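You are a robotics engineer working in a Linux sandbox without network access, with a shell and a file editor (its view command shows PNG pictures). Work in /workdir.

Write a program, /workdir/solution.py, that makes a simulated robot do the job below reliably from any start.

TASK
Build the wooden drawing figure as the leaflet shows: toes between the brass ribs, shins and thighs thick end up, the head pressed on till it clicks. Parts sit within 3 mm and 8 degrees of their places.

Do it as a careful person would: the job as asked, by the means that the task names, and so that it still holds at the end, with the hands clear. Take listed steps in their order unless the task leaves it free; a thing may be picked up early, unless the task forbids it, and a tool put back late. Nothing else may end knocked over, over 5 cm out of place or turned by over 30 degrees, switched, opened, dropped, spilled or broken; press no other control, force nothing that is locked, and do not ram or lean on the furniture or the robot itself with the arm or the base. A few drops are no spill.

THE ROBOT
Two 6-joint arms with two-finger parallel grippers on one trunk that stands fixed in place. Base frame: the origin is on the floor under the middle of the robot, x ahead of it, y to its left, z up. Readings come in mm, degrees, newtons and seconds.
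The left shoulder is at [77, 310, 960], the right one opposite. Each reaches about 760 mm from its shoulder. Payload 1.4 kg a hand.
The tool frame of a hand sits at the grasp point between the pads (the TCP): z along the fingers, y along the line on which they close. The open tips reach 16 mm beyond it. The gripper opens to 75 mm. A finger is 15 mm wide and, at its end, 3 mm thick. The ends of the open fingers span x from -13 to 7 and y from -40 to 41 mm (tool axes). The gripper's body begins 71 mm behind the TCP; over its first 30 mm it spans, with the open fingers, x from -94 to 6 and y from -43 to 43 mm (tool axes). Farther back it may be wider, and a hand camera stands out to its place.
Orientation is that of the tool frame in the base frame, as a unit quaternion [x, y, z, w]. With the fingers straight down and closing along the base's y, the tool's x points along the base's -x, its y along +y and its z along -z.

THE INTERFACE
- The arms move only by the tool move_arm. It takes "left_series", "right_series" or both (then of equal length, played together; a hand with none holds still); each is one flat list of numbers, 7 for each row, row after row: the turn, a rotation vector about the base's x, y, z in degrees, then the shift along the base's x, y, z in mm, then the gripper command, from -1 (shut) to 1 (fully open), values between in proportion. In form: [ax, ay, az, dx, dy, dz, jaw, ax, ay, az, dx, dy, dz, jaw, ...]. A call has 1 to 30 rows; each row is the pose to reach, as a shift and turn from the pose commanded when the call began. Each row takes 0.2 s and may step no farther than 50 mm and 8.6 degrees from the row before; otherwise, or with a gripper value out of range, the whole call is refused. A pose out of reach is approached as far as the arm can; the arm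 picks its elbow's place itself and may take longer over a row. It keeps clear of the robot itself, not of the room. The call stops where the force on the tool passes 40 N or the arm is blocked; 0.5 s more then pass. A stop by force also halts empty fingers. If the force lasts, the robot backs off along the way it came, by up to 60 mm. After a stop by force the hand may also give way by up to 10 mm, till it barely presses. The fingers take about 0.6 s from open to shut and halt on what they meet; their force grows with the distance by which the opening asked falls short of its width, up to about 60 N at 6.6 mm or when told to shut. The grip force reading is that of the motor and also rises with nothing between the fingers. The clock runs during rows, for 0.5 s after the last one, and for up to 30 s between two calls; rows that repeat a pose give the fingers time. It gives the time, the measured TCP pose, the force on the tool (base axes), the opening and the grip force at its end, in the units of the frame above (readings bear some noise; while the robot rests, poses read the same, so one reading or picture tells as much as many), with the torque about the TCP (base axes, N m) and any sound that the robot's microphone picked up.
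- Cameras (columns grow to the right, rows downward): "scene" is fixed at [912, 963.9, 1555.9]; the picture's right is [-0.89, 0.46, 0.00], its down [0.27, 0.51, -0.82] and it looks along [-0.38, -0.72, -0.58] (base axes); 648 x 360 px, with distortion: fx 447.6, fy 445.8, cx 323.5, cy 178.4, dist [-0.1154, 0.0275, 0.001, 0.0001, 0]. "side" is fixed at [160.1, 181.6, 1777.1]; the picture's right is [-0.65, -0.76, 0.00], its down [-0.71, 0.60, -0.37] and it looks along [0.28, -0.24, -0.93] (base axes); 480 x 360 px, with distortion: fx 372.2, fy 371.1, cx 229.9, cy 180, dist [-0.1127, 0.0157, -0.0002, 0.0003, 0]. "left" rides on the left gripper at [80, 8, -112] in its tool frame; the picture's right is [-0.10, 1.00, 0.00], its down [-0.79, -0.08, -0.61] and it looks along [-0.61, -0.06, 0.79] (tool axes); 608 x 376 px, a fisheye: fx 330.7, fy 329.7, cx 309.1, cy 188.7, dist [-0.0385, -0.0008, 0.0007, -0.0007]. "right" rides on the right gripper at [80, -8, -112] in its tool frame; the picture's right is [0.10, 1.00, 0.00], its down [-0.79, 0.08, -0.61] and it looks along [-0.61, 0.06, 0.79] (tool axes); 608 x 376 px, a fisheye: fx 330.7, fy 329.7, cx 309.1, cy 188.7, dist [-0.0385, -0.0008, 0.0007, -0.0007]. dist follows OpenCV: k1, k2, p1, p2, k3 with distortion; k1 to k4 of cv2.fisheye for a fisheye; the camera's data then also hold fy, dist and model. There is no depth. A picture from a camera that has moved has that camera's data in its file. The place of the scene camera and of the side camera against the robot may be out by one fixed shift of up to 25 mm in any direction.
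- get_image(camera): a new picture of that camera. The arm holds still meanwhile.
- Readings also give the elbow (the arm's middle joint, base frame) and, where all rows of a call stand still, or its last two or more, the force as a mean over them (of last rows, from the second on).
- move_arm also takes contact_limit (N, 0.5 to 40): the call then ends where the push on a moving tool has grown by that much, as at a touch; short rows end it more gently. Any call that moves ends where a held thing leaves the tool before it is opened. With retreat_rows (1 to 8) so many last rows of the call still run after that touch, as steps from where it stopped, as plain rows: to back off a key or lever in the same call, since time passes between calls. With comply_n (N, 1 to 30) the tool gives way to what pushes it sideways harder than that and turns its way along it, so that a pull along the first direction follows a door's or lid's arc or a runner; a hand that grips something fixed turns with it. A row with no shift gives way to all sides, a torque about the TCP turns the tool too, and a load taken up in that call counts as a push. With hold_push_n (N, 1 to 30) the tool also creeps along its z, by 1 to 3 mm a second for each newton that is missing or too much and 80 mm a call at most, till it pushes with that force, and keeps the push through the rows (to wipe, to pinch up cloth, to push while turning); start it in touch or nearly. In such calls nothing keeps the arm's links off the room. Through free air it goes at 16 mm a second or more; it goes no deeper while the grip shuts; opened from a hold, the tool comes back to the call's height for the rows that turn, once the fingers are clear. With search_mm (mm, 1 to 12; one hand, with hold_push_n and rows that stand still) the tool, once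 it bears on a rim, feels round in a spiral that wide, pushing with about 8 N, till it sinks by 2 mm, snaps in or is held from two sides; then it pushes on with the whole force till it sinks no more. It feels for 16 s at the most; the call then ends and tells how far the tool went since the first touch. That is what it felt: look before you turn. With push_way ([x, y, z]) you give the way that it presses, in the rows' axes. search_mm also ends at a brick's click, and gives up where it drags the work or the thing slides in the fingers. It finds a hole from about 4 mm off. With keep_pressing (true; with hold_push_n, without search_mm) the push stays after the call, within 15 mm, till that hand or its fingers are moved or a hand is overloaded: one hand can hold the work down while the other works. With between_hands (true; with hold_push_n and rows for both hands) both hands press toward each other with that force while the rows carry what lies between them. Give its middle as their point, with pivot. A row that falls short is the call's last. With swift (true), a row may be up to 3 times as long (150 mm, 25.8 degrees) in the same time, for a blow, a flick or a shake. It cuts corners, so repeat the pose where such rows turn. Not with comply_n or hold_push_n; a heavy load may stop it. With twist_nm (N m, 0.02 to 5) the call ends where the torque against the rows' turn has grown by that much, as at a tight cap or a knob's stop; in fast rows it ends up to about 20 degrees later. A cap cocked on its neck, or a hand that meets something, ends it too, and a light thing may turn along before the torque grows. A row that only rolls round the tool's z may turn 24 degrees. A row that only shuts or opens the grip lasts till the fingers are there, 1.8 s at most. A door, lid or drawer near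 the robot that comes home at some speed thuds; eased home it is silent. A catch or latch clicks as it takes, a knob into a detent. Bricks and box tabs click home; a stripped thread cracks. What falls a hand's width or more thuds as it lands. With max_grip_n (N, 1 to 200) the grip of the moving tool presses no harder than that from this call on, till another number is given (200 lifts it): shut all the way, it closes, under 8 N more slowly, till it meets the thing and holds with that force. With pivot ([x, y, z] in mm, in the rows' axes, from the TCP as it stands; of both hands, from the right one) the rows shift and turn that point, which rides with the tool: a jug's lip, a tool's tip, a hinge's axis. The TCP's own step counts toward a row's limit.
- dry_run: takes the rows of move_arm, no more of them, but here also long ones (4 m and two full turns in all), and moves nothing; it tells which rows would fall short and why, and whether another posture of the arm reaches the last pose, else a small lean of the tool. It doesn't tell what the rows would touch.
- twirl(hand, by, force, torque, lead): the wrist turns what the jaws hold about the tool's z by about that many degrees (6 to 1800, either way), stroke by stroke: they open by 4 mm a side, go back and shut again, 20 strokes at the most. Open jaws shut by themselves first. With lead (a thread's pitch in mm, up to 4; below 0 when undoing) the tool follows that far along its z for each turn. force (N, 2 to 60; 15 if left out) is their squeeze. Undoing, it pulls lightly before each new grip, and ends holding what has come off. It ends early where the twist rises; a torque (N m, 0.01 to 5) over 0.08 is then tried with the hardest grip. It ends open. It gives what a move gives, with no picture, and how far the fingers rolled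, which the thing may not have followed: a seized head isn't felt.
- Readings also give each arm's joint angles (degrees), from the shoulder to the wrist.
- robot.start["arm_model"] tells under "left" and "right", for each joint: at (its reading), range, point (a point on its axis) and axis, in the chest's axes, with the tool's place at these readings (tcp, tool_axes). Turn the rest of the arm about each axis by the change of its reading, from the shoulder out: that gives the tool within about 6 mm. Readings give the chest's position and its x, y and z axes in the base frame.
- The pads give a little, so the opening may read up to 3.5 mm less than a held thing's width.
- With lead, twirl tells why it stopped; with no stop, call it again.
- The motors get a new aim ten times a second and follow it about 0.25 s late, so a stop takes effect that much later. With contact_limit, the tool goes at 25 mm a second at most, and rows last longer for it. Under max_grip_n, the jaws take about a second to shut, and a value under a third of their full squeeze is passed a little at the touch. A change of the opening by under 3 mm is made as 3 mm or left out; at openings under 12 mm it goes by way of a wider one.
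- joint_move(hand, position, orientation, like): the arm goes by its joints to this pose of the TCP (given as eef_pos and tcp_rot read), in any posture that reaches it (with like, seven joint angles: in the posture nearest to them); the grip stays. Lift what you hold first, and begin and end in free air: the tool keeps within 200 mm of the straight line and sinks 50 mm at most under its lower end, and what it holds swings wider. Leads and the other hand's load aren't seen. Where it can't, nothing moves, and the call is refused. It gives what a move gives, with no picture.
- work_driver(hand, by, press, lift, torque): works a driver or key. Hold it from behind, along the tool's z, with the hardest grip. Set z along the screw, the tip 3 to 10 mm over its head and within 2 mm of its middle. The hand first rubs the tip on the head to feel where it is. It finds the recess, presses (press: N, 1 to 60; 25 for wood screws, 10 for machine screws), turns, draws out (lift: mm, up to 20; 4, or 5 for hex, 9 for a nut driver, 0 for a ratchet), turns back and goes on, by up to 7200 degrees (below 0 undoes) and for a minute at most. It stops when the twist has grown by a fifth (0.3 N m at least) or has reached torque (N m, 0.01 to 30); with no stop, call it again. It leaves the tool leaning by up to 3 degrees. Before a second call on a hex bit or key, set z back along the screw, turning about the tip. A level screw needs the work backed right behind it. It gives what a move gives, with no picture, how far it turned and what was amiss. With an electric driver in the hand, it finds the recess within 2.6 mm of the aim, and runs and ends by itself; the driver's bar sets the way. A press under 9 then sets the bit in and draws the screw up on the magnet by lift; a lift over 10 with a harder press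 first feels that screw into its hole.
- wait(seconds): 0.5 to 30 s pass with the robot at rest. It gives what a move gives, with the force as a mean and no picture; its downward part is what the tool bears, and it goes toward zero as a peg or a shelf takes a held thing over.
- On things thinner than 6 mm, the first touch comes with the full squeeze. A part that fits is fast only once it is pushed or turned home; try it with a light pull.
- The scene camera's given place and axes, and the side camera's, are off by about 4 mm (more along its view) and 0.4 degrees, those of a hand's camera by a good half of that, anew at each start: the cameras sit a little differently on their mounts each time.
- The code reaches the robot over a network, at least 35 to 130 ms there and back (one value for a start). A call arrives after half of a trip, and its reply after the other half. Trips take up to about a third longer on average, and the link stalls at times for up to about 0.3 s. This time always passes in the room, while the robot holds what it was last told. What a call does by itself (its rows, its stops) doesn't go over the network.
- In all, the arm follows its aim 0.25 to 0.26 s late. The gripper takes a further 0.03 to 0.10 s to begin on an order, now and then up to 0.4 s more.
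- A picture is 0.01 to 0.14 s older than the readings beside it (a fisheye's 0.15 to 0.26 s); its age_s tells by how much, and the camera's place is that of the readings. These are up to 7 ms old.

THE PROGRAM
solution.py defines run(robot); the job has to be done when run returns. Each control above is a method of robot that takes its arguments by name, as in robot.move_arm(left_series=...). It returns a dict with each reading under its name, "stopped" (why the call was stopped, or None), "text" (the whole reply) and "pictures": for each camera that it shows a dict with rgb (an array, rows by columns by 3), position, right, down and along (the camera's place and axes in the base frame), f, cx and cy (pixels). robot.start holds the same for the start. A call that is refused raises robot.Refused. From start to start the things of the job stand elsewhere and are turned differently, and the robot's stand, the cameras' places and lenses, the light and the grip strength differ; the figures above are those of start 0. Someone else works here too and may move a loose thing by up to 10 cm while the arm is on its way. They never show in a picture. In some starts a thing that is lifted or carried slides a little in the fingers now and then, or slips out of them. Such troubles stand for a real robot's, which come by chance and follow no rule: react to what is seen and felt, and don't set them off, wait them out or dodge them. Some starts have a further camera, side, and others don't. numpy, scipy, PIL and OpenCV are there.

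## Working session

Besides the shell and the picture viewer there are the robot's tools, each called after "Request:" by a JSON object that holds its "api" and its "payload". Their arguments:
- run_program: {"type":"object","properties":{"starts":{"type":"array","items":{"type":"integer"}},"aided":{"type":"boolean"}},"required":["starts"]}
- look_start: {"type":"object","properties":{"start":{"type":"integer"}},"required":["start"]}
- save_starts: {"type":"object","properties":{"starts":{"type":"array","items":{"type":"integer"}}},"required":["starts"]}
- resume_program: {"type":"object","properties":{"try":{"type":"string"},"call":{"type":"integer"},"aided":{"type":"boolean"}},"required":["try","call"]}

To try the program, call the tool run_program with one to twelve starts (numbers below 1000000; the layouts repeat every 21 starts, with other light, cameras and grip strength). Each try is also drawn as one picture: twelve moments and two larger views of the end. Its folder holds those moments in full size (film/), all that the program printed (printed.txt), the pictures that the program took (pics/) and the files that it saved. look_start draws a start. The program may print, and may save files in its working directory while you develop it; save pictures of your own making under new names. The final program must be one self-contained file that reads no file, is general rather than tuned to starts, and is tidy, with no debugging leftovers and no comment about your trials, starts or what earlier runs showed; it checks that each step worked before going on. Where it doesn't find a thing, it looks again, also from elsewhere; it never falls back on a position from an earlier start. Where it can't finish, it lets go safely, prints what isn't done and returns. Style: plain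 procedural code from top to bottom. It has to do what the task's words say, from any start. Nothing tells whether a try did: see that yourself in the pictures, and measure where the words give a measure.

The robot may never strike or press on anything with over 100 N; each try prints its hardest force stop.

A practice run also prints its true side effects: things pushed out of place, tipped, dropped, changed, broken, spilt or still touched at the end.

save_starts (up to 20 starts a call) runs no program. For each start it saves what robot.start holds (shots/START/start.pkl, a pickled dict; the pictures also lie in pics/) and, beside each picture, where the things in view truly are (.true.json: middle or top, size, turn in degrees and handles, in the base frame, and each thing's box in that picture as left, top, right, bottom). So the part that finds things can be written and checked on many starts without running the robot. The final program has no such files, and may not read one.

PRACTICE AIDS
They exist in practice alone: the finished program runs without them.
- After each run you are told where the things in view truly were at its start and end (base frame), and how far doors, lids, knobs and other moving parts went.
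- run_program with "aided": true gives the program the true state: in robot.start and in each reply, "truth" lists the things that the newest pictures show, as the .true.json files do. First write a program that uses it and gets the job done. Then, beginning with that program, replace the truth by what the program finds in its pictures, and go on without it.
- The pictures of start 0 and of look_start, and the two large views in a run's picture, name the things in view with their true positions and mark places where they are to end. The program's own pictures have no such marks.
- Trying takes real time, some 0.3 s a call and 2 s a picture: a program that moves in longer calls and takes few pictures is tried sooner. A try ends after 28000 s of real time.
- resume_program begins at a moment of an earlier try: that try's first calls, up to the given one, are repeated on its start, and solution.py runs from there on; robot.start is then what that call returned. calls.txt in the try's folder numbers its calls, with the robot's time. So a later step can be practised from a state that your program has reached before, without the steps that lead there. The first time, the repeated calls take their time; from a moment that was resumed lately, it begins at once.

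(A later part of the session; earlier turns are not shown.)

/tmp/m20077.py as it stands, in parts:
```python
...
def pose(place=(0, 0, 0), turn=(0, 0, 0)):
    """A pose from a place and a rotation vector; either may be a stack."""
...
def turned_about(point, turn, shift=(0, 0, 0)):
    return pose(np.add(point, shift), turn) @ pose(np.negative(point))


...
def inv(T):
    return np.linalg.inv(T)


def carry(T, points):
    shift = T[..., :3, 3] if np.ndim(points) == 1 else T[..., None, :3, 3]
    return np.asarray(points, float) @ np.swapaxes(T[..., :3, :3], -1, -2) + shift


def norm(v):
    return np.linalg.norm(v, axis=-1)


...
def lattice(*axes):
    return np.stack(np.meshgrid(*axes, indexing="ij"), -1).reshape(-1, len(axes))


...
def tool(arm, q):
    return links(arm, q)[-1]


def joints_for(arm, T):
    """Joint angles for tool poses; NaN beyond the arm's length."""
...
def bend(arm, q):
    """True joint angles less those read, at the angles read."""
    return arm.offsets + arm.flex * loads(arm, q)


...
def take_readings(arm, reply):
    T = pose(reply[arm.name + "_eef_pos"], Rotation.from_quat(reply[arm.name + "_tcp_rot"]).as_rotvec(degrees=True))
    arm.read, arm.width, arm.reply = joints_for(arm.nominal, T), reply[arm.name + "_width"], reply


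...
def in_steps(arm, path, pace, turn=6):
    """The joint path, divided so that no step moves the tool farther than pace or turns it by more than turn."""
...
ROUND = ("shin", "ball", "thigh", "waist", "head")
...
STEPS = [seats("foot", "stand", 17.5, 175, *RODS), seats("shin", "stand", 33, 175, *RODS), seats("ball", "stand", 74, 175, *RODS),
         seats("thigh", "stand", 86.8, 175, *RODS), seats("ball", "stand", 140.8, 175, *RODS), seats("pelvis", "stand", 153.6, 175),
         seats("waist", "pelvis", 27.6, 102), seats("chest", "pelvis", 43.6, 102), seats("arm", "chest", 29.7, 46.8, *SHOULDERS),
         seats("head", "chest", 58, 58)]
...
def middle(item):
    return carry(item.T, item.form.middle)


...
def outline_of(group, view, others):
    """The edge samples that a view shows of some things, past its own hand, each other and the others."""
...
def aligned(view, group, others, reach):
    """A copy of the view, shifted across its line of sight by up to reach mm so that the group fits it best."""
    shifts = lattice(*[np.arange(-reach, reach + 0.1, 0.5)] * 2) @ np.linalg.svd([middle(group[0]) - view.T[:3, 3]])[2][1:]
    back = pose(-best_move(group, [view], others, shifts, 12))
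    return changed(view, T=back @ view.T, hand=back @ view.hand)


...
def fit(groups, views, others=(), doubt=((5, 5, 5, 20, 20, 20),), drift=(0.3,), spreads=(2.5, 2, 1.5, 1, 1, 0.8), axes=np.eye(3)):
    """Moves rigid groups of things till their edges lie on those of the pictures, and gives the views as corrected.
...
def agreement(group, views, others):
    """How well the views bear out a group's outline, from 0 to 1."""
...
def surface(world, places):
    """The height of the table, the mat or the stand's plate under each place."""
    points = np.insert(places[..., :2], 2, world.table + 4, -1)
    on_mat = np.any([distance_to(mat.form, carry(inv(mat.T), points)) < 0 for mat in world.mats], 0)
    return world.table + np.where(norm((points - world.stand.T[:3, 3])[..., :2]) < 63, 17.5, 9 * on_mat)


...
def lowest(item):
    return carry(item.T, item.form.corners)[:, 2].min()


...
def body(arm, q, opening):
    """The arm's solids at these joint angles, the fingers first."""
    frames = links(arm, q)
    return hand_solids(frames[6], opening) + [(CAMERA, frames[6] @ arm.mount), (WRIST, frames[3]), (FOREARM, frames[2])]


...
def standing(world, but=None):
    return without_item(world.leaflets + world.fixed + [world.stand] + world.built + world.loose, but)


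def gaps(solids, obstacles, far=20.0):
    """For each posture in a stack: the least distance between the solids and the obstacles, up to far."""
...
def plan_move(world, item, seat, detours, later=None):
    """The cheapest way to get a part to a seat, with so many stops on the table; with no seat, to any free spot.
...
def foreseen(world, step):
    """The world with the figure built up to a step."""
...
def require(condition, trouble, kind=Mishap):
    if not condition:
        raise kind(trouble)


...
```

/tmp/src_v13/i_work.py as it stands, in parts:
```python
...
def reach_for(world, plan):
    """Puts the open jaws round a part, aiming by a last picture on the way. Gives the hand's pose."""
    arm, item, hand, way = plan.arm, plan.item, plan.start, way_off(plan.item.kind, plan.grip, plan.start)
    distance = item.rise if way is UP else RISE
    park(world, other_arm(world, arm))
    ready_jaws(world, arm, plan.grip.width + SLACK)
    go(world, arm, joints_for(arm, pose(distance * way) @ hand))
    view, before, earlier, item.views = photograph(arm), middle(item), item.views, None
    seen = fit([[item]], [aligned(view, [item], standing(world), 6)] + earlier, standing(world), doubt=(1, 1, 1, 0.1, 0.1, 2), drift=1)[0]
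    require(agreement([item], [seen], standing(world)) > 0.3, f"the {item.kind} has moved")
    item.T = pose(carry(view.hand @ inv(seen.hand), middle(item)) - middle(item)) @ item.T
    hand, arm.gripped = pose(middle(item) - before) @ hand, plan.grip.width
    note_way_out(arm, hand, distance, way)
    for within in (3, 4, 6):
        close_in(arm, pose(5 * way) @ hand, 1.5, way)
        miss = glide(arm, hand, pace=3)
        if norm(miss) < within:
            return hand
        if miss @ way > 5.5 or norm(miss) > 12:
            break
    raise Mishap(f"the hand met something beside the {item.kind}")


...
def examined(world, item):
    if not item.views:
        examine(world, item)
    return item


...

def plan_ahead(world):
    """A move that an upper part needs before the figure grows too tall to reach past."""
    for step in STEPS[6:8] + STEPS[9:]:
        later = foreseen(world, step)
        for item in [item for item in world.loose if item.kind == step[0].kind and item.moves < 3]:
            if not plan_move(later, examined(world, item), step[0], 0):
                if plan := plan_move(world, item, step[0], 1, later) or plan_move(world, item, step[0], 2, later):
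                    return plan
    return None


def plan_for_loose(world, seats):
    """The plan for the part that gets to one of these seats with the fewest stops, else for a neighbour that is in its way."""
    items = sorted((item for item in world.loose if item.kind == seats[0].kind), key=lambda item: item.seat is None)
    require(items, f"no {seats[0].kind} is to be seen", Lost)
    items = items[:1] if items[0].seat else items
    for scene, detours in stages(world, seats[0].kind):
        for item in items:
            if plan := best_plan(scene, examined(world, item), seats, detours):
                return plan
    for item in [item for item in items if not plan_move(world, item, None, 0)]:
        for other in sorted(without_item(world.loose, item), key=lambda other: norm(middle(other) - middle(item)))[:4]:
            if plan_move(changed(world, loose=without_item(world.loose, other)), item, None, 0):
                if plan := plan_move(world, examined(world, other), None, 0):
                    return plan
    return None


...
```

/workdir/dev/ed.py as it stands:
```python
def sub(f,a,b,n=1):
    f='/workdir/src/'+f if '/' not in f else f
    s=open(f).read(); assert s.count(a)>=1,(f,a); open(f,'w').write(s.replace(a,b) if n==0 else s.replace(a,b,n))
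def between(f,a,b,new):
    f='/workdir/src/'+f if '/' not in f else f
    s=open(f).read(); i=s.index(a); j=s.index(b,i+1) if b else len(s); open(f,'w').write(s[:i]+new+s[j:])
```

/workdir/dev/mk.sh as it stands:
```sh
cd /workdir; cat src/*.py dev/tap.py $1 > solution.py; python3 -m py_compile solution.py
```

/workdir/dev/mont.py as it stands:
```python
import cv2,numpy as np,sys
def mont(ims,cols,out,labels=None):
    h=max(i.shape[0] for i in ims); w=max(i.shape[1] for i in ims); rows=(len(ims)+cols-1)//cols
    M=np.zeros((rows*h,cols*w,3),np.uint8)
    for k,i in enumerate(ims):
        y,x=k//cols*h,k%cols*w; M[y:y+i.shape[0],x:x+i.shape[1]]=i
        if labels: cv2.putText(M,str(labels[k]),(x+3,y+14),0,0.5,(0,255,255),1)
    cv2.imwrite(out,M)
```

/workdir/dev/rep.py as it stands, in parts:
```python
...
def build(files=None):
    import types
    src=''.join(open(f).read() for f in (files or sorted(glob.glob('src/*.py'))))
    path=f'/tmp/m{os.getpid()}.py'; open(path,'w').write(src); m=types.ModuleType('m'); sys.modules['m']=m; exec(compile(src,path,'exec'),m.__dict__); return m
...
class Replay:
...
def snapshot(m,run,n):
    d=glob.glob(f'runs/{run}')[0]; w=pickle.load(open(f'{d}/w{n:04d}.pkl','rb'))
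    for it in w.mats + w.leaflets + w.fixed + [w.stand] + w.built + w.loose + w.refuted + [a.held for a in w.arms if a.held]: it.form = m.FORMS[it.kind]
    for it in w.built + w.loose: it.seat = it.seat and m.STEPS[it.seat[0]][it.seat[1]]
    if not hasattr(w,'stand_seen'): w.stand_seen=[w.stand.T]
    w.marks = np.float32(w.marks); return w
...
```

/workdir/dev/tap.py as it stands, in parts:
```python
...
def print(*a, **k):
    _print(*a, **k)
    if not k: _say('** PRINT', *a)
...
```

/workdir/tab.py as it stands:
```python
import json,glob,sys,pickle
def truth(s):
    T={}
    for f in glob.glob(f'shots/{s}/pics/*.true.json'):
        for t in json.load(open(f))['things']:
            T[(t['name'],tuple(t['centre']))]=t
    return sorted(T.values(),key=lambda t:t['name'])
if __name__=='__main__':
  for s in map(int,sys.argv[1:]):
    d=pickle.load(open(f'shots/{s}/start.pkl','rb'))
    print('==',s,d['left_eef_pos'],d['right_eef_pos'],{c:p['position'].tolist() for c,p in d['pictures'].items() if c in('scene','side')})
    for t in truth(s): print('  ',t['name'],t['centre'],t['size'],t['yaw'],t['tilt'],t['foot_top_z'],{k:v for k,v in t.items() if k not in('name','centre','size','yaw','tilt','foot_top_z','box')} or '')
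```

```bash
cd /workdir; cat > dev/near.py <<'EOF'
import sys; sys.path[:0]=['dev']
from rep import *
m=build(); globals().update({k:v for k,v in vars(m).items() if not k.startswith('__')})
for run,n,a,b in [('046_start78',1053,779,830),('046_start65',1190,1112,1197),('046_start66',1114,859,891)]:
    w=snapshot(m,run,n); it=[i for i in w.loose if i.kind=='head'][0]; log=Replay(run).log; best=[]
    mat=min(w.mats,key=lambda x:norm(x.T[:3,3]-middle(it))); print(run,'head in mat frame',carry(inv(mat.T),middle(it)))
    for arm in w.arms:
        take_readings(arm,log[a][2])
        for i in range(a+1,b):
            name,k,r=log[i]
            if name!='move_arm' or arm.name+'_series' not in k: continue
            T=tool(arm.nominal,arm.read); rows=np.reshape(k[arm.name+'_series'],(-1,7)); q0=arm.read
            P=turned_about(T[:3,3],rows[:,:3],rows[:,3:6])@T; q=joints_for(arm.nominal,P); take_readings(arm,r)
            q=in_steps(arm,[q0,*q[np.isfinite(q).all(1)],arm.read],8); q=q+bend(arm,q); S=body(arm,q,arm.width)
            best.append((gaps(S,[it],200.).min().round(),gaps(S,[mat],200.).min().round(),arm.name,i))
    print(sorted(best)[:3],sorted(best,key=lambda b:b[1])[:2])
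EOF
python3 dev/near.py; grep -n -B3 -A12 -E "head (has moved|isn't where)" runs/041_start45/trace.txt runs/041_start50/trace.txt | grep -E "head" | cut -c1-160; sed -n 1,175p src/c_survey.py | grep -n "def in_sight" -A16; grep -n "def outline(" -A22 src/*.py | cut -d- -f3-
```

```text
046_start78 head in mat frame [121.72 -62.58  22.39]
runs/041_start45/trace.txt-572-1074 == advance head 1
runs/041_start45/trace.txt-573-1074  take head right pitch 12>90 w 26.8 stop 0 cost 1.4 seat [ 468.9  -19.5 1003.8]
runs/041_start45/trace.txt-574-1079   reach_for head conf 0.05 [ 498.8 -191.6  747.8] tilt 88.3 hd 124.6 [5]
runs/041_start45/trace.txt:575:1079 ** PRINT Setback: the head has moved
runs/041_start45/trace.txt-577-1082 == advance head 1
runs/041_start45/trace.txt-578-1088   examine head conf 0.05 [ 530.6 -158.6  733.7] tilt 77.9 hd -30.7 [1, 8]
runs/041_start45/trace.txt:579:1088 ** PRINT Setback: the head isn't where it was
runs/041_start45/trace.txt-583-1168   STOCK 24 [478.2 -17.4 727.5] -22 [('head', 503, -112, 14)]
runs/041_start45/trace.txt-584-1168 == advance head 1
runs/041_start45/trace.txt-585-1174   examine head conf 0.58 [ 484.1 -114.5  739.2] tilt 87.4 hd 100.3 [62, 53]
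runs/041_start45/trace.txt-586-1174  take head right pitch 13>96 w 26.8 stop 0 cost 2.6 seat [ 466.4  -19.9 1003.7]
runs/041_start45/trace.txt-587-1178   reach_for head conf 0.68 [ 484.  -114.5  738.8] tilt 87.4 hd 100.2 [68]
runs/041_start50/trace.txt-635-1143 == advance head 1
runs/041_start50/trace.txt-636-1143  take head right pitch 37>-54 w 26.8 stop 0 cost 1.1 seat [ 467.  -117.7 1003.9]
runs/041_start50/trace.txt-637-1148   reach_for head conf 0.11 [ 586.1 -262.8  744.7] tilt 90.6 hd -44.1 [11]
runs/041_start50/trace.txt:638:1148 ** PRINT Setback: the head has moved
runs/041_start50/trace.txt-640-1151 == advance head 1
runs/041_start50/trace.txt-641-1157   examine head conf 0.14 [ 574.2 -297.1  741.3] tilt 89.2 hd -165.6 [26, 1]
runs/041_start50/trace.txt:642:1157 ** PRINT Setback: the head isn't where it was
runs/041_start50/trace.txt-646-1242   STOCK 26 [ 468.4 -111.   721.8] 0 [('head', 503, -180, 10)]
runs/041_start50/trace.txt-647-1242 == advance head 1
runs/041_start50/trace.txt-648-1248   examine head conf 0.64 [ 516.6 -171.8  736.4] tilt 91.6 hd -58.2 [65, 60]
runs/041_start50/trace.txt-649-1248 ** PRINT Setback: no grip gets a head to its place
runs/041_start50/trace.txt-653-1340   STOCK 28 [ 468.4 -111.   721.8] 0 [('head', 503, -180, 11)]
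runs/041_start50/trace.txt-654-1340 == advance head 1
runs/041_start50/trace.txt-685-1454 == advance head 1
runs/041_start50/trace.txt-686-1462   examine head conf 0.28 [332.6  17.  734.9] tilt 88.2 hd -43.4 [22, 31]
runs/041_start50/trace.txt:687:1462 ** PRINT Setback: the head isn't where it was
runs/041_start50/trace.txt-691-1554   STOCK 28 [ 468.4 -111.   721.8] 0 [('head', 323, 11, 10)]
runs/041_start50/trace.txt-692-1554 == advance head 1
runs/041_start50/trace.txt-693-1560   examine head conf 0.65 [336.7  21.1 736.4] tilt 87.4 hd -59.4 [68, 61]
runs/041_start50/trace.txt-694-1560  take head left pitch -9>78 w 26.8 stop 0 cost 1.0 seat [ 460.3 -102.7 1000.1]
runs/041_start50/trace.txt-695-1564   reach_for head conf 0.68 [336.7  21.4 736.8] tilt 87.4 hd -59.1 [68]
src/a_geom.py:199:def outline(form, T, view, blockers=()):
    """The edge samples that a view shows: points, pixels, normals in the picture and lengths in pixels."""
    chosen = edges_seen(form, carry(inv(T), view.T[:3, 3]))
    points = carry(T, form.points[chosen])
    pixels = project(view, points)
    along = project(view, points + form.along[chosen] @ T[:3, :3].T) - pixels
    shown = (norm(along) > 0.3) & (pixels > 4).all(1) & (pixels < np.array(view.tones.shape[1::-1]) - 5).all(1)
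    shown[shown] = in_sight(points[shown], view.T[:3, 3], blockers)
    return points[shown], pixels[shown], unit(along[shown, ::-1] * (1, -1)), norm(along)[shown]


def edge_profiles(view, pixels, normals, reach):
    """Edge strength along each normal, at half-pixel steps."""
    steps = np.arange(-2 * reach - 1, 2 * reach + 2) / 2
    line = pixels[:, None] + steps[:, None] * normals[:, None]
    sideways = normals[:, None, ::-1] * (1, -1)
    colours = sum(sample(view.tones, line + k * sideways) for k in (-1, 0, 1)) / 3
    return steps[1:-1], norm(colours[:, 2:] - colours[:, :-2])


def nearest_edges(view, pixels, normals, spread):
    """Offset along the normal, and weight, of the likeliest edge near each sample."""
    steps, strength = edge_profiles(view, pixels, normals, int(2 * spread + 1.5))Traceback (most recent call last):
  File "/workdir/dev/near.py", line 8, in <module>
    take_readings(arm,log[a][2])
    ~~~~~~~~~~~~~^^^^^^^^^^^^^^^
  File "/tmp/m20127.py", line 338, in take_readings
    T = pose(reply[arm.name + "_eef_pos"], Rotation.from_quat(reply[arm.name + "_tcp_rot"]).as_rotvec(degrees=True))
             ~~~~~^^^^^^^^^^^^^^^^^^^^^^^
KeyError: 'left_eef_pos'
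```

```bash
cd /workdir; sed -i "s/take_readings(arm,log\[a\]\[2\])/take_readings(arm,next(log[j][2] for j in range(a,0,-1) if log[j][0]=='move_arm'))/" dev/near.py; python3 dev/near.py; sed -n 649,690p runs/041_start50/trace.txt | cut -c1-170 | grep -v glide
```

```text
046_start78 head in mat frame [121.72 -62.58  22.39]
[(np.float64(66.0), np.float64(3.0), 'right', 787), (np.float64(66.0), np.float64(9.0), 'right', 786), (np.float64(69.0), np.float64(11.0), 'right', 785)] [(np.float64(66.0), np.float64(3.0), 'right', 787), (np.float64(71.0), np.float64(5.0), 'right', 788)]
046_start65 head in mat frame [122.1  -72.24  22.35]
[(np.float64(15.0), np.float64(37.0), 'right', 1195), (np.float64(34.0), np.float64(56.0), 'right', 1194), (np.float64(108.0), np.float64(84.0), 'right', 1150)] [(np.float64(15.0), np.float64(37.0), 'right', 1195), (np.float64(34.0), np.float64(56.0), 'right', 1194)]
046_start66 head in mat frame [124.75 -57.57  22.38]
[(np.float64(81.0), np.float64(43.0), 'right', 865), (np.float64(84.0), np.float64(44.0), 'right', 863), (np.float64(85.0), np.float64(43.0), 'right', 864)] [(np.float64(85.0), np.float64(43.0), 'right', 864), (np.float64(81.0), np.float64(43.0), 'right', 865)]
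1248 ** PRINT Setback: no grip gets a head to its place
1248 == recover
1340   find_stand stand conf 0.49 [ 468.2 -110.5  722.6] tilt 0.1 hd -0.3 [47, 52, 46, 38, 50, 59, 52, 0, 34, 50, 50, 48, 46, 47]
1340   find_stand stand conf 0.48 [ 468.4 -111.   721.8] tilt 0.3 hd -0.2 [45, 49, 44, 42, 49, 57, 50, 0, 25, 51, 49, 47, 45, 46]
1340   STOCK 28 [ 468.4 -111.   721.8] 0 [('head', 503, -180, 11)]
1340 == advance head 1
1347   examine head conf 0.69 [ 517.7 -171.3  736.5] tilt 91.3 hd -57.2 [62, 73]
1347 ** PRINT Setback: no grip gets a head to its place
1347 == recover
1350 == advance head 1
1350 ** PRINT Setback: no grip gets a head to its place
1350 == recover
1352 == advance head 1
1352 ** PRINT Setback: no grip gets a head to its place
1352 == recover
1430   find_stand stand conf 0.47 [ 468. -110.  723.] tilt 0.3 hd -0.2 [45, 42, 47, 30, 48, 57, 63, 52, 38, 0, 46, 45]
1430   find_stand stand conf 0.47 [ 468.4 -111.   721.8] tilt 0.3 hd -0.2 [43, 42, 46, 41, 45, 56, 57, 51, 35, 0, 46, 43]
1430   STOCK 24 [ 468.4 -111.   721.8] 0 [('head', 502, -181, 7)]
1430 == advance head 1
1436   examine head conf 0.65 [ 516.5 -172.7  736.3] tilt 90.7 hd -58.4 [61, 65]
1436  take head right pitch 29>44 w 36 stop 0 cost 18.5 REST [397.4  43.  750.3]
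1440   reach_for head conf 0.69 [ 516.8 -173.4  736. ] tilt 90.7 hd -57.8 [69]
1446   width 36.1
1446  set_down right [397.4  43.  750.3]
1446 ** PRINT Setback: the right arm finds no free way
1446 == recover
1448 == advance head 1
1448  set_down right [325.6   2.3 743. ]
1454 == advance head 1
1462   examine head conf 0.28 [332.6  17.  734.9] tilt 88.2 hd -43.4 [22, 31]
1462 ** PRINT Setback: the head isn't where it was
1462 == recover
1554   find_stand stand conf 0.48 [ 468.4 -110.2  722.4] tilt 0.1 hd -0.3 [53, 51, 22, 37, 49, 51, 52, 0, 40, 48, 50, 51, 50, 47]
1554   find_stand stand conf 0.45 [ 468.4 -111.   721.8] tilt 0.3 hd -0.2 [52, 47, 32, 33, 48, 49, 47, 0, 33, 44, 49, 51, 50, 46]
```

```bash
cd /workdir; grep -hE "PRINT Setback" runs/04*/trace.txt runs/039*/trace.txt | sed 's/.*Setback: //' | sort | uniq -c | sort -rn; grep -E "thud" runs/04*/trace.txt | cut -c1-80; sed -n '8p;26,36p;165,172p' runs/046_start66/trace.txt | cut -c1-420;  sed -n '128,166p' runs/046_start78/trace.txt | cut -c1-150
```

```text
     21 no grip gets a foot to its place
      8 the arm isn't where it was
      6 the head isn't where it was
      5 the left arm finds no free way
      5 the head has moved
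      5 no arm is to be seen
      4 the shin has moved
      4 no grip gets a head to its place
      3 the right arm was stopped
      3 the right arm finds no free way
      3 the foot doesn't sit right
      3 the ball isn't where it was
      3 the arm binds in this grip
      2 the left arm was stopped
      2 the hand met something beside the waist
      2 the hand met something beside the ball
      2 the ball doesn't go on
      2 no grip gets a arm to its place
      1 the hand met something beside the arm
      1 the foot isn't where it was
      1 the foot has moved
      1 the ball has moved
      1 the arm has moved
runs/040_start11/trace.txt: 370    !! None heard: thud
runs/040_start16/trace.txt: 224    !! None heard: thud
runs/040_start17/trace.txt: 981    !! stopped in row 10 (right hand): the held t
runs/040_start19/trace.txt: 144    !! None heard: thud
runs/041_start44/trace.txt: 143    !! None heard: thud
runs/041_start46/trace.txt: 132    !! None heard: thud
runs/041_start48/trace.txt: 144    !! None heard: thud
runs/041_start48/trace.txt: 217    !! None heard: thud
runs/041_start50/trace.txt: 357    !! None heard: thud
runs/042_start54/trace.txt: 136    !! None heard: thud
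runs/042_start55/trace.txt: 145    !! None heard: thud
runs/042_start59/trace.txt: 218    !! None heard: thud
runs/042_start67/trace.txt: 134    !! None heard: thud
runs/042_start67/trace.txt: 212    !! None heard: thud
runs/045_start63/trace.txt: 137    !! None heard: thud
runs/045_start68/trace.txt: 139    !! None heard: thud
runs/045_start70/trace.txt: 252    !! None heard: thud
runs/045_start70/trace.txt: 360    !! None heard: thud
runs/045_start73/trace.txt: 137    !! None heard: thud
runs/045_start73/trace.txt: 196    !! None heard: thud
runs/045_start73/trace.txt: 293    !! None heard: thud
runs/046_start66/trace.txt: 133    !! None heard: thud
runs/046_start78/trace.txt: 315    !! None heard: thud
  89   STOCK 28 [476.6 -19.9 726.8] -22 [('arm', 486, -302, 0), ('arm', 469, -368, 0), ('ball', 564, 123, 11), ('ball', 272, 188, 11), ('ball', 302, 22, 10), ('ball', 284, -56, 9), ('chest', 322, -329, 54), ('foot', 415, 192, 35), ('foot', 491, 373, 19), ('head', 512, -186, 26), ('pelvis', 369, -261, 65), ('shin', 352, 181, 31), ('shin', 423, 300, 26), ('thigh', 493, 179, 43), ('thigh', 339, 256, 40), ('waist', 401, 
 120    glide to z 914.7 miss [ 0.3  0.5 -1.2]
 121    glide to z 908.7 miss [-1.   0.4 -4.8]
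 130   fit_figure stand conf 0.63 [476.6 -18.4 727.8] tilt 0.7 hd -22.0 [62, 66, 62]
 130   fit_hold foot conf 0.49 [459.  -11.8 887.4] tilt 1.1 hd -20.8 [55, 44, 45]
 130   in hand [0.1 0.3 0.2] [-0.1  0.4 -1.3] off [ -2.1  -2.1 -15.6] [0.6 0.9 1.1]
 131    glide to z 884.2 miss [-1.  -0.8 -2.7]
 132    glide to z 854.2 miss [-0.7 -1.  -0.2]
 133    !! None heard: thud
 134    glide to z 932.7 miss [0.3 1.4 0.4]
 143   fit_figure stand conf 0.61 [478.7 -18.3 726.4] tilt 0.1 hd -23.1 [64, 57]
 143   find_seated foot conf 0.43 [459.6 -12.8 744.8] tilt 5.4 hd -3.0 [30, 61]
 366 == advance ball 2
 374   examine ball conf 0.08 [557.  126.4 732.7] tilt 67.5 hd 33.5 [8, 7]
 374 ** PRINT Setback: the ball isn't where it was
 374 == recover
 466   find_stand stand conf 0.56 [476.7 -20.6 727.9] tilt 0.2 hd -23.4 [50, 58, 0, 48, 50, 56, 55, 52, 65, 61, 56, 0, 48, 49]
 466   find_stand stand conf 0.55 [476.3 -19.6 727.9] tilt 0.2 hd -22.9 [48, 59, 0, 52, 42, 53, 56, 54, 65, 62, 56, 0, 47, 48]
 466   STOCK 28 [476.3 -19.6 727.9] -23 [('arm', 485, -302, 0), ('arm', 470, -368, 0), ('ball', 272, 188, 11), ('ball', 302, 22, 11), ('ball', 284, -56, 10), ('ball', 575, 151, 9), ('chest', 322, -329, 54), ('head', 512, -185, 20), ('pelvis', 368, -262, 63), ('thigh', 338, 255, 42), ('thigh', 492, 179, 41), ('waist', 401, -360, 39)]
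 466 == advance ball 2
 299    glide to z 931.5 miss [ 0.5  0.  -1.1]
 300    glide to z 927.5 miss [-0.1  0.8  2.3]
 301    glide to z 921.0 miss [0.5 0.9 0.6]
 302    glide to z 915.0 miss [-0.   0.3 -0.7]
 311   fit_figure stand conf 0.68 [493.3 -49.6 719. ] tilt 0.4 hd -176.1 [67, 68, 66]
 311   fit_hold shin conf 0.45 [511.6 -47.7 884. ] tilt 0.9 hd -31.9 [33, 41, 60]
 311   in hand [-0.1  1.4 -0.6] [-4.7 -0.3 -3.5] off [ -0.8   0.4 -10.1] [-0.8  0.6 -0. ]
 312    glide to z 902.9 miss [-0.3 -0.1  1.2]
 313    glide to z 872.9 miss [-0.4 -0.8  8.2]
 314    glide to z 882.0 miss [ 0.2 -0.   0.6]
 315    !! None heard: thud
 316    glide to z 939.0 miss [ 0.3 -0.2 -2.2]
 326   fit_figure stand conf 0.63 [493.9 -50.  721.2] tilt 0.3 hd -176.6 [63, 62]
 326   find_seated shin conf 0.66 [511.7 -49.3 755.1] tilt 0.6 hd -170.5 [61, 67]
 326   seated shin h 1.0 twist 5.3 base -0.8 crooked 0.00 facing -175.8
 326   SEAT shin
 326 == advance ball 2
 334   examine ball conf 0.57 [382.   66.9 721. ] tilt 5.5 hd -0.3 [54, 57]
 334  take ball right pitch 30>30 w 18 stop 24 cost 2.9 seat [472.4 -53.7 813.1]
 340   reach_for ball conf 0.57 [381.4  66.8 720. ] tilt 0.0 hd -0.3 [57]
 341    glide to z 749.8 miss [-0.4  1.4  1. ]
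 342    glide to z 745.8 miss [-0.8 -0.5 -1.5]
 343    glide to z 741.8 miss [0.7 0.3 1.3]
 344    glide to z 736.8 miss [0.9 0.7 1.7]
 346    glide to z 776.8 miss [ 0.7 -0.1  1.2]
 346   width 16.4
 346  thread ball right pitch 30 stop 24
 356   fit_figure stand conf 0.60 [495.  -50.5 719.2] tilt 0.1 hd -176.4 [63, 64, 50]
 356   fit_hold ball conf 0.52 [472.7 -50.3 911.1] tilt 1.4 hd -12.3 [50, 48, 42]
 356   fit_hold ball conf 0.52 [472.9 -50.2 911.1] tilt 1.5 hd -11.5 [50, 48, 42]
 356   in hand [-0.4  0.3 -0.4] [-0.4  0.1  1.8] off [-4.3  1.2 17.2] [ 1.   0.9 -0. ]
 357    glide to z 922.9 miss [0.1 1.1 2.7]
 358    glide to z 918.9 miss [-0.5  0.7 -4.4]
 359    glide to z 914.9 miss [-0.   0.7  1.1]
 360    glide to z 908.4 miss [0.5 0.7 1.3]
 361    glide to z 902.4 miss [-0.5  0.4 -1.1]
 367 ** PRINT Setback: the left arm finds no free way
 367 == recover
 370    glide to z 926.4 miss [ 0.1  0.8 -0.8]
```

```bash
cd /workdir; grep -n "def surface" -A6 src/*.py | cut -d- -f3-; cat > dev/brink.py <<'EOF'
import sys; sys.path[:0]=['dev']
from rep import *
m=build(); globals().update({k:v for k,v in vars(m).items() if not k.startswith('__')})
seen={}
for d in sorted(glob.glob('runs/0[34]*'))[::-1]:
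    s=int(d.split('start')[1])%21; ws=sorted(glob.glob(d+'/w*.pkl'))
    if s in seen or not ws or int(ws[0][-8:-4])>100: continue
    try: w=snapshot(m,d[5:],int(ws[0][-8:-4]))
    except Exception as e: continue
    seen[s]=(d[5:],int(ws[0][-8:-4])); out=[]
    for it in w.loose:
        e=min((np.abs(np.max(np.abs(carry(inv(x.T),middle(it))[:2])-(125,110))),np.max(np.abs(carry(inv(x.T),middle(it))[:2])-(125,110))) for x in w.mats)[1]
        if it.kind=='head' or it.kind in ROUND and abs(e)<14: out.append((it.kind,round(e,1),round(it.T[2,2],2),round(lowest(it)-w.table,1)))
    print(s,d[5:],out)
pickle.dump(seen,open('dev/firsts.pkl','wb'))
EOF
python3 dev/brink.py | sed 's/np.float64//g' | sort -n
```

```text
src/f_find.py:107:def surface(world, places):
    """The height of the table, the mat or the stand's plate under each place."""
    points = np.insert(places[..., :2], 2, world.table + 4, -1)
    on_mat = np.any([distance_to(mat.form, carry(inv(mat.T), points)) < 0 for mat in world.mats], 0)
    return world.table + np.where(norm((points - world.stand.T[:3, 3])[..., :2]) < 63, 17.5, 9 * on_mat)


0 045_start63 [('ball', (-13.7), (0.99), (9.7)), ('ball', (12.0), (-0.31), (0.7)), ('head', (-9.3), (0.06), (10.9))]
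1 040_start1 [('ball', (13.9), (0.13), (1.3)), ('head', (46.9), (0.18), (2.3)), ('waist', (10.8), (0.86), (0.7))]
2 046_start65 [('head', (-2.7), (0.05), (10.7))]
3 046_start66 [('head', (-1.8), (0.09), (10.7))]
4 044_start67 [('ball', (-6.8), (1.0), (9.4)), ('head', (-40.0), (1.0), (11.1))]
5 045_start68 [('head', (-40.2), (1.0), (10.9))]
6 046_start69 [('head', (-44.7), (0.1), (11.2))]
7 045_start70 [('head', (-40.1), (1.0), (10.9))]
8 041_start50 [('head', (-20.0), (0.04), (10.6))]
9 046_start93 [('ball', (-0.8), (1.0), (9.3)), ('head', (-23.3), (0.27), (9.0))]
10 045_start73 [('ball', (9.9), (0.99), (-0.2)), ('head', (61.5), (0.06), (1.8))]
11 040_start11 [('ball', (-6.7), (0.99), (8.4)), ('head', (-14.4), (0.07), (10.9))]
12 046_start75 [('head', (-40.1), (1.0), (10.8))]
13 042_start55 [('ball', (-5.7), (0.99), (9.4)), ('ball', (-5.3), (0.18), (6.3)), ('head', (-9.1), (0.07), (11.1)), ('waist', (10.2), (0.8), (1.0))]
14 045_start77 [('ball', (-1.7), (0.99), (9.9)), ('head', (115.9), (0.19), (3.3))]
15 046_start78 [('head', (-3.4), (-0.1), (9.3))]
16 040_start16 [('ball', (-3.7), (1.0), (10.0)), ('head', (24.3), (0.13), (2.1)), ('waist', (-3.5), (0.99), (9.5))]
17 042_start59 [('ball', (-4.0), (1.0), (9.5)), ('head', (-42.0), (0.02), (11.1))]
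18 038_start18 [('head', (-12.3), (-0.0), (9.7))]
19 040_start19 [('head', (21.0), (0.16), (2.8))]
20 038_start20 [('head', (-1.5), (0.24), (9.5))]
```

```bash
cd /workdir; grep -nE "head" runs/041_start50/trace.txt | head -3 | sed -e 's/STOCK.*\((.head.[^)]*)\).*/STOCK \1/' | cut -c1-150;  grep -nE "head" runs/037_start9/trace.txt | head -12 | sed -e 's/STOCK.*\((.head.[^)]*)\).*/STOCK \1/' | cut -c1-150; python3 dev/when.py 041_start50 1142 780 1160 head
```

```text
3:  89   STOCK ('head', 575, -275, 23)
400: 771   examine head conf 0.74 [ 586.2 -262.4  745.9] tilt 90.6 hd -43.9 [63, 80]
635:1143 == advance head 1
3:  89   STOCK ('head', 512, -226, 21)
10: 186   STOCK ('head', 512, -226, 21)
369: 848   examine head conf 0.62 [ 515.2 -242.5  744.1] tilt 87.3 hd -168.3 [78, 47] 
370: 848  take head right pitch 15>15 w 26.8 stop 0 cost 9.7 REST [301.5 -22.1 743.6]
371: 852   reach_for head conf 0.64 [ 515.  -242.7  743.6] tilt 87.3 hd -169.3 [64] 
383: 869   examine head conf 0.27 [286.4 -40.7 734.5] tilt 99.4 hd 133.1 [19, 37] 
384: 869 ** PRINT Setback: the head isn't where it was
388: 960   STOCK ('head', 304, -32, 12)
392: 979   examine head conf 0.68 [287.6 -40.8 735.5] tilt 88.8 hd 117.8 [66, 68] 
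577:1280 == advance head 1
578:1280  take head right pitch -7>84 w 26.8 stop 0 cost 0.9 seat [448.3 -98.9 999.5]
579:1284   reach_for head conf 0.66 [287.3 -41.  735.4] tilt 88.8 hd 117.8 [66] 
['780', '811', '833', '916', '970', '976', '1021', '1032', '1041', '1086', '1142', '1147', '1153', '1156']
```

View /tmp/v.png

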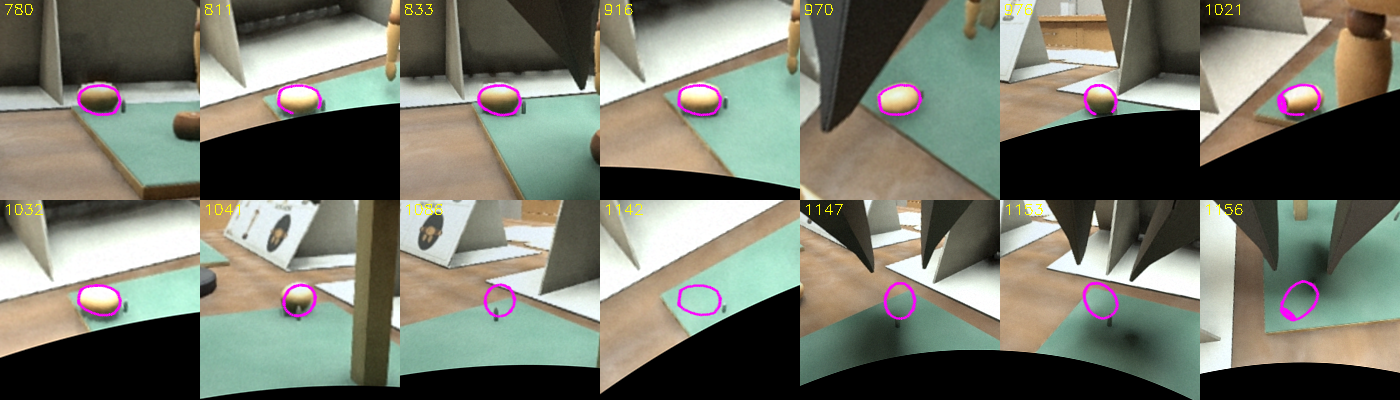

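```bash
cd /workdir; python3 - <<'EOF'
import sys; sys.path[:0]=['/workdir/dev']
from ed import *
between('i_work.py','def plan_ahead','def plan_for_loose','''def may_roll_off(world, item):
    levels = surface(world, middle(item)[:2] + lattice((-8, 0, 8), (-8, 0, 8)))
    return item.kind == "head" and abs(item.T[2, 2]) < 0.5 and lowest(item) > levels.min() + 5


def plan_ahead(world):
    """A move that an upper part needs before the figure grows too tall to reach past, or before it rolls off a mat."""
    for step in STEPS[9:] + STEPS[6:8]:
        later = foreseen(world, step)
        for item in [item for item in world.loose if item.kind == step[0].kind and item.moves < 3]:
            if not plan_move(later, examined(world, item), step[0], 0) or may_roll_off(world, item):
                if plan := plan_move(world, item, step[0], 1, later) or plan_move(world, item, step[0], 2, later):
                    return plan
    return None


''')
sub('i_work.py','''    seen = fit([[item]], [aligned(view, [item], standing(world), 6)] + earlier, standing(world), doubt=(1, 1, 1, 0.1, 0.1, 2), drift=1)[0]
    require(agreement([item], [seen], standing(world)) > 0.3, f"the {item.kind} has moved")
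    item.T = pose(carry(view.hand @ inv(seen.hand), middle(item)) - middle(item)) @ item.T
''','''    if outline_of([item], view, others := standing(world))[3].sum() > 40:
        seen = fit([[item]], [aligned(view, [item], others, 6)] + earlier, others, doubt=(1, 1, 1, 0.1, 0.1, 2), drift=1)[0]
        require(agreement([item], [seen], others) > 0.3, f"the {item.kind} has moved")
        item.T = pose(carry(view.hand @ inv(seen.hand), middle(item)) - middle(item)) @ item.T
''')
sub('i_work.py','''"""Puts the open jaws round a part, aiming by a last picture on the way. Gives the hand's pose."""''','''"""Puts the open jaws round a part, aiming by a last picture on the way unless a neighbour hides it there. Gives the hand's pose."""''')
EOF
awk 'length>140{print FILENAME": "FNR}' src/*.py
cat > dev/br2.py <<'EOF'
import sys; sys.path[:0]=['dev']
from rep import *
m=build(); globals().update({k:v for k,v in vars(m).items() if not k.startswith('__')})
m.examined=lambda w,i:i
for run in sys.argv[1:]:
    d=glob.glob('runs/'+run)[0]
    n=[int(l.split()[0])-1 for l in open(d+'/trace.txt') if '== advance waist' in l][0]
    w=snapshot(m,run,n); pel=w.built.pop(); h=[i for i in w.loose if i.kind=='head'][0]; w.loose=[i for i in w.loose if i.kind not in('waist','chest')]+[i for i in w.loose if i.kind in('waist','chest')]
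    t=time.time(); p=m.plan_ahead(w)
    print(run,may_roll_off(w,h),p and (p.item.kind,p.arm.name,round(p.cost,1),p.grip.width,p.start[:3,3].round(),p.start[:3,2].round(2),p.end[:3,3].round(),p.end[:3,2].round(2),(p.end@inv(p.grip.T))[2,2].round(2)),round(time.time()-t),flush=True)
EOF
(python3 dev/br2.py 046_start78 046_start65 045_start63 > /tmp/a1.txt 2>&1 &) ; python3 dev/br2.py 046_start66 038_start20 042_start55; sleep 15; cat /tmp/a1.txt
```

```text
046_start66 True ('head', 'right', np.float64(9.5), 26.8, array([ 507., -187.,  755.]), array([ 0.63,  0.45, -0.64]), array([292., -99., 746.]), array([-0.23,  0.73, -0.64]), np.float64(0.04)) 2
038_start20 True ('head', 'right', np.float64(10.2), 26.8, array([ 518., -104.,  752.]), array([ 0.36, -0.35, -0.87]), array([ 395., -142.,  752.]), array([ 0.49, -0.07, -0.87]), np.float64(-0.02)) 4
042_start55 False None 4
046_start78 True ('head', 'right', np.float64(2.9), 26.8, array([ 584., -197.,  751.]), array([ 0.72, -0.22, -0.65]), array([378.,  19., 748.]), array([ 0.58, -0.33, -0.74]), np.float64(1.0)) 4
046_start65 True ('head', 'right', np.float64(2.7), 26.8, array([ 571., -276.,  758.]), array([ 0.09, -0.47, -0.88]), array([487.,  67., 761.]), array([ 0.61,  0.61, -0.5 ]), np.float64(1.0)) 3
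045_start63 False None 4
```

```bash
cd /workdir; sh dev/mk.sh; rm -rf /tmp/src_v14; cp -r src /tmp/src_v14; tail -n1 runs/046_start*/trace.txt | cut -c1-120; df -h /workdir | tail -1; du -sh runs
```

```text
==> runs/046_start65/trace.txt <==
1369 real 2105 cpu 333 {'photograph': 12, 'calibrate': 9, 'search': 91, 'fit': 23, 'agreement': 3, 'take_stock': 129, 'f

==> runs/046_start66/trace.txt <==
1287 real 1998 cpu 350 {'photograph': 12, 'calibrate': 8, 'search': 79, 'fit': 22, 'agreement': 2, 'take_stock': 116, 'f

==> runs/046_start69/trace.txt <==
1108 real 1799 cpu 249 {'photograph': 9, 'calibrate': 9, 'search': 47, 'fit': 19, 'agreement': 2, 'take_stock': 63, 'fir

==> runs/046_start75/trace.txt <==
1160 real 1824 cpu 271 {'photograph': 9, 'calibrate': 7, 'search': 48, 'fit': 20, 'agreement': 2, 'take_stock': 64, 'fir

==> runs/046_start78/trace.txt <==
1419 real 2227 cpu 358 {'photograph': 12, 'calibrate': 8, 'search': 57, 'fit': 29, 'agreement': 3, 'take_stock': 77, 'fi

==> runs/046_start93/trace.txt <==
1080 real 1774 cpu 274 {'photograph': 9, 'calibrate': 7, 'search': 48, 'fit': 18, 'agreement': 1, 'take_stock': 63, 'fir
/dev/vda        252G   16G   66G  19% /
12G	runs
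```

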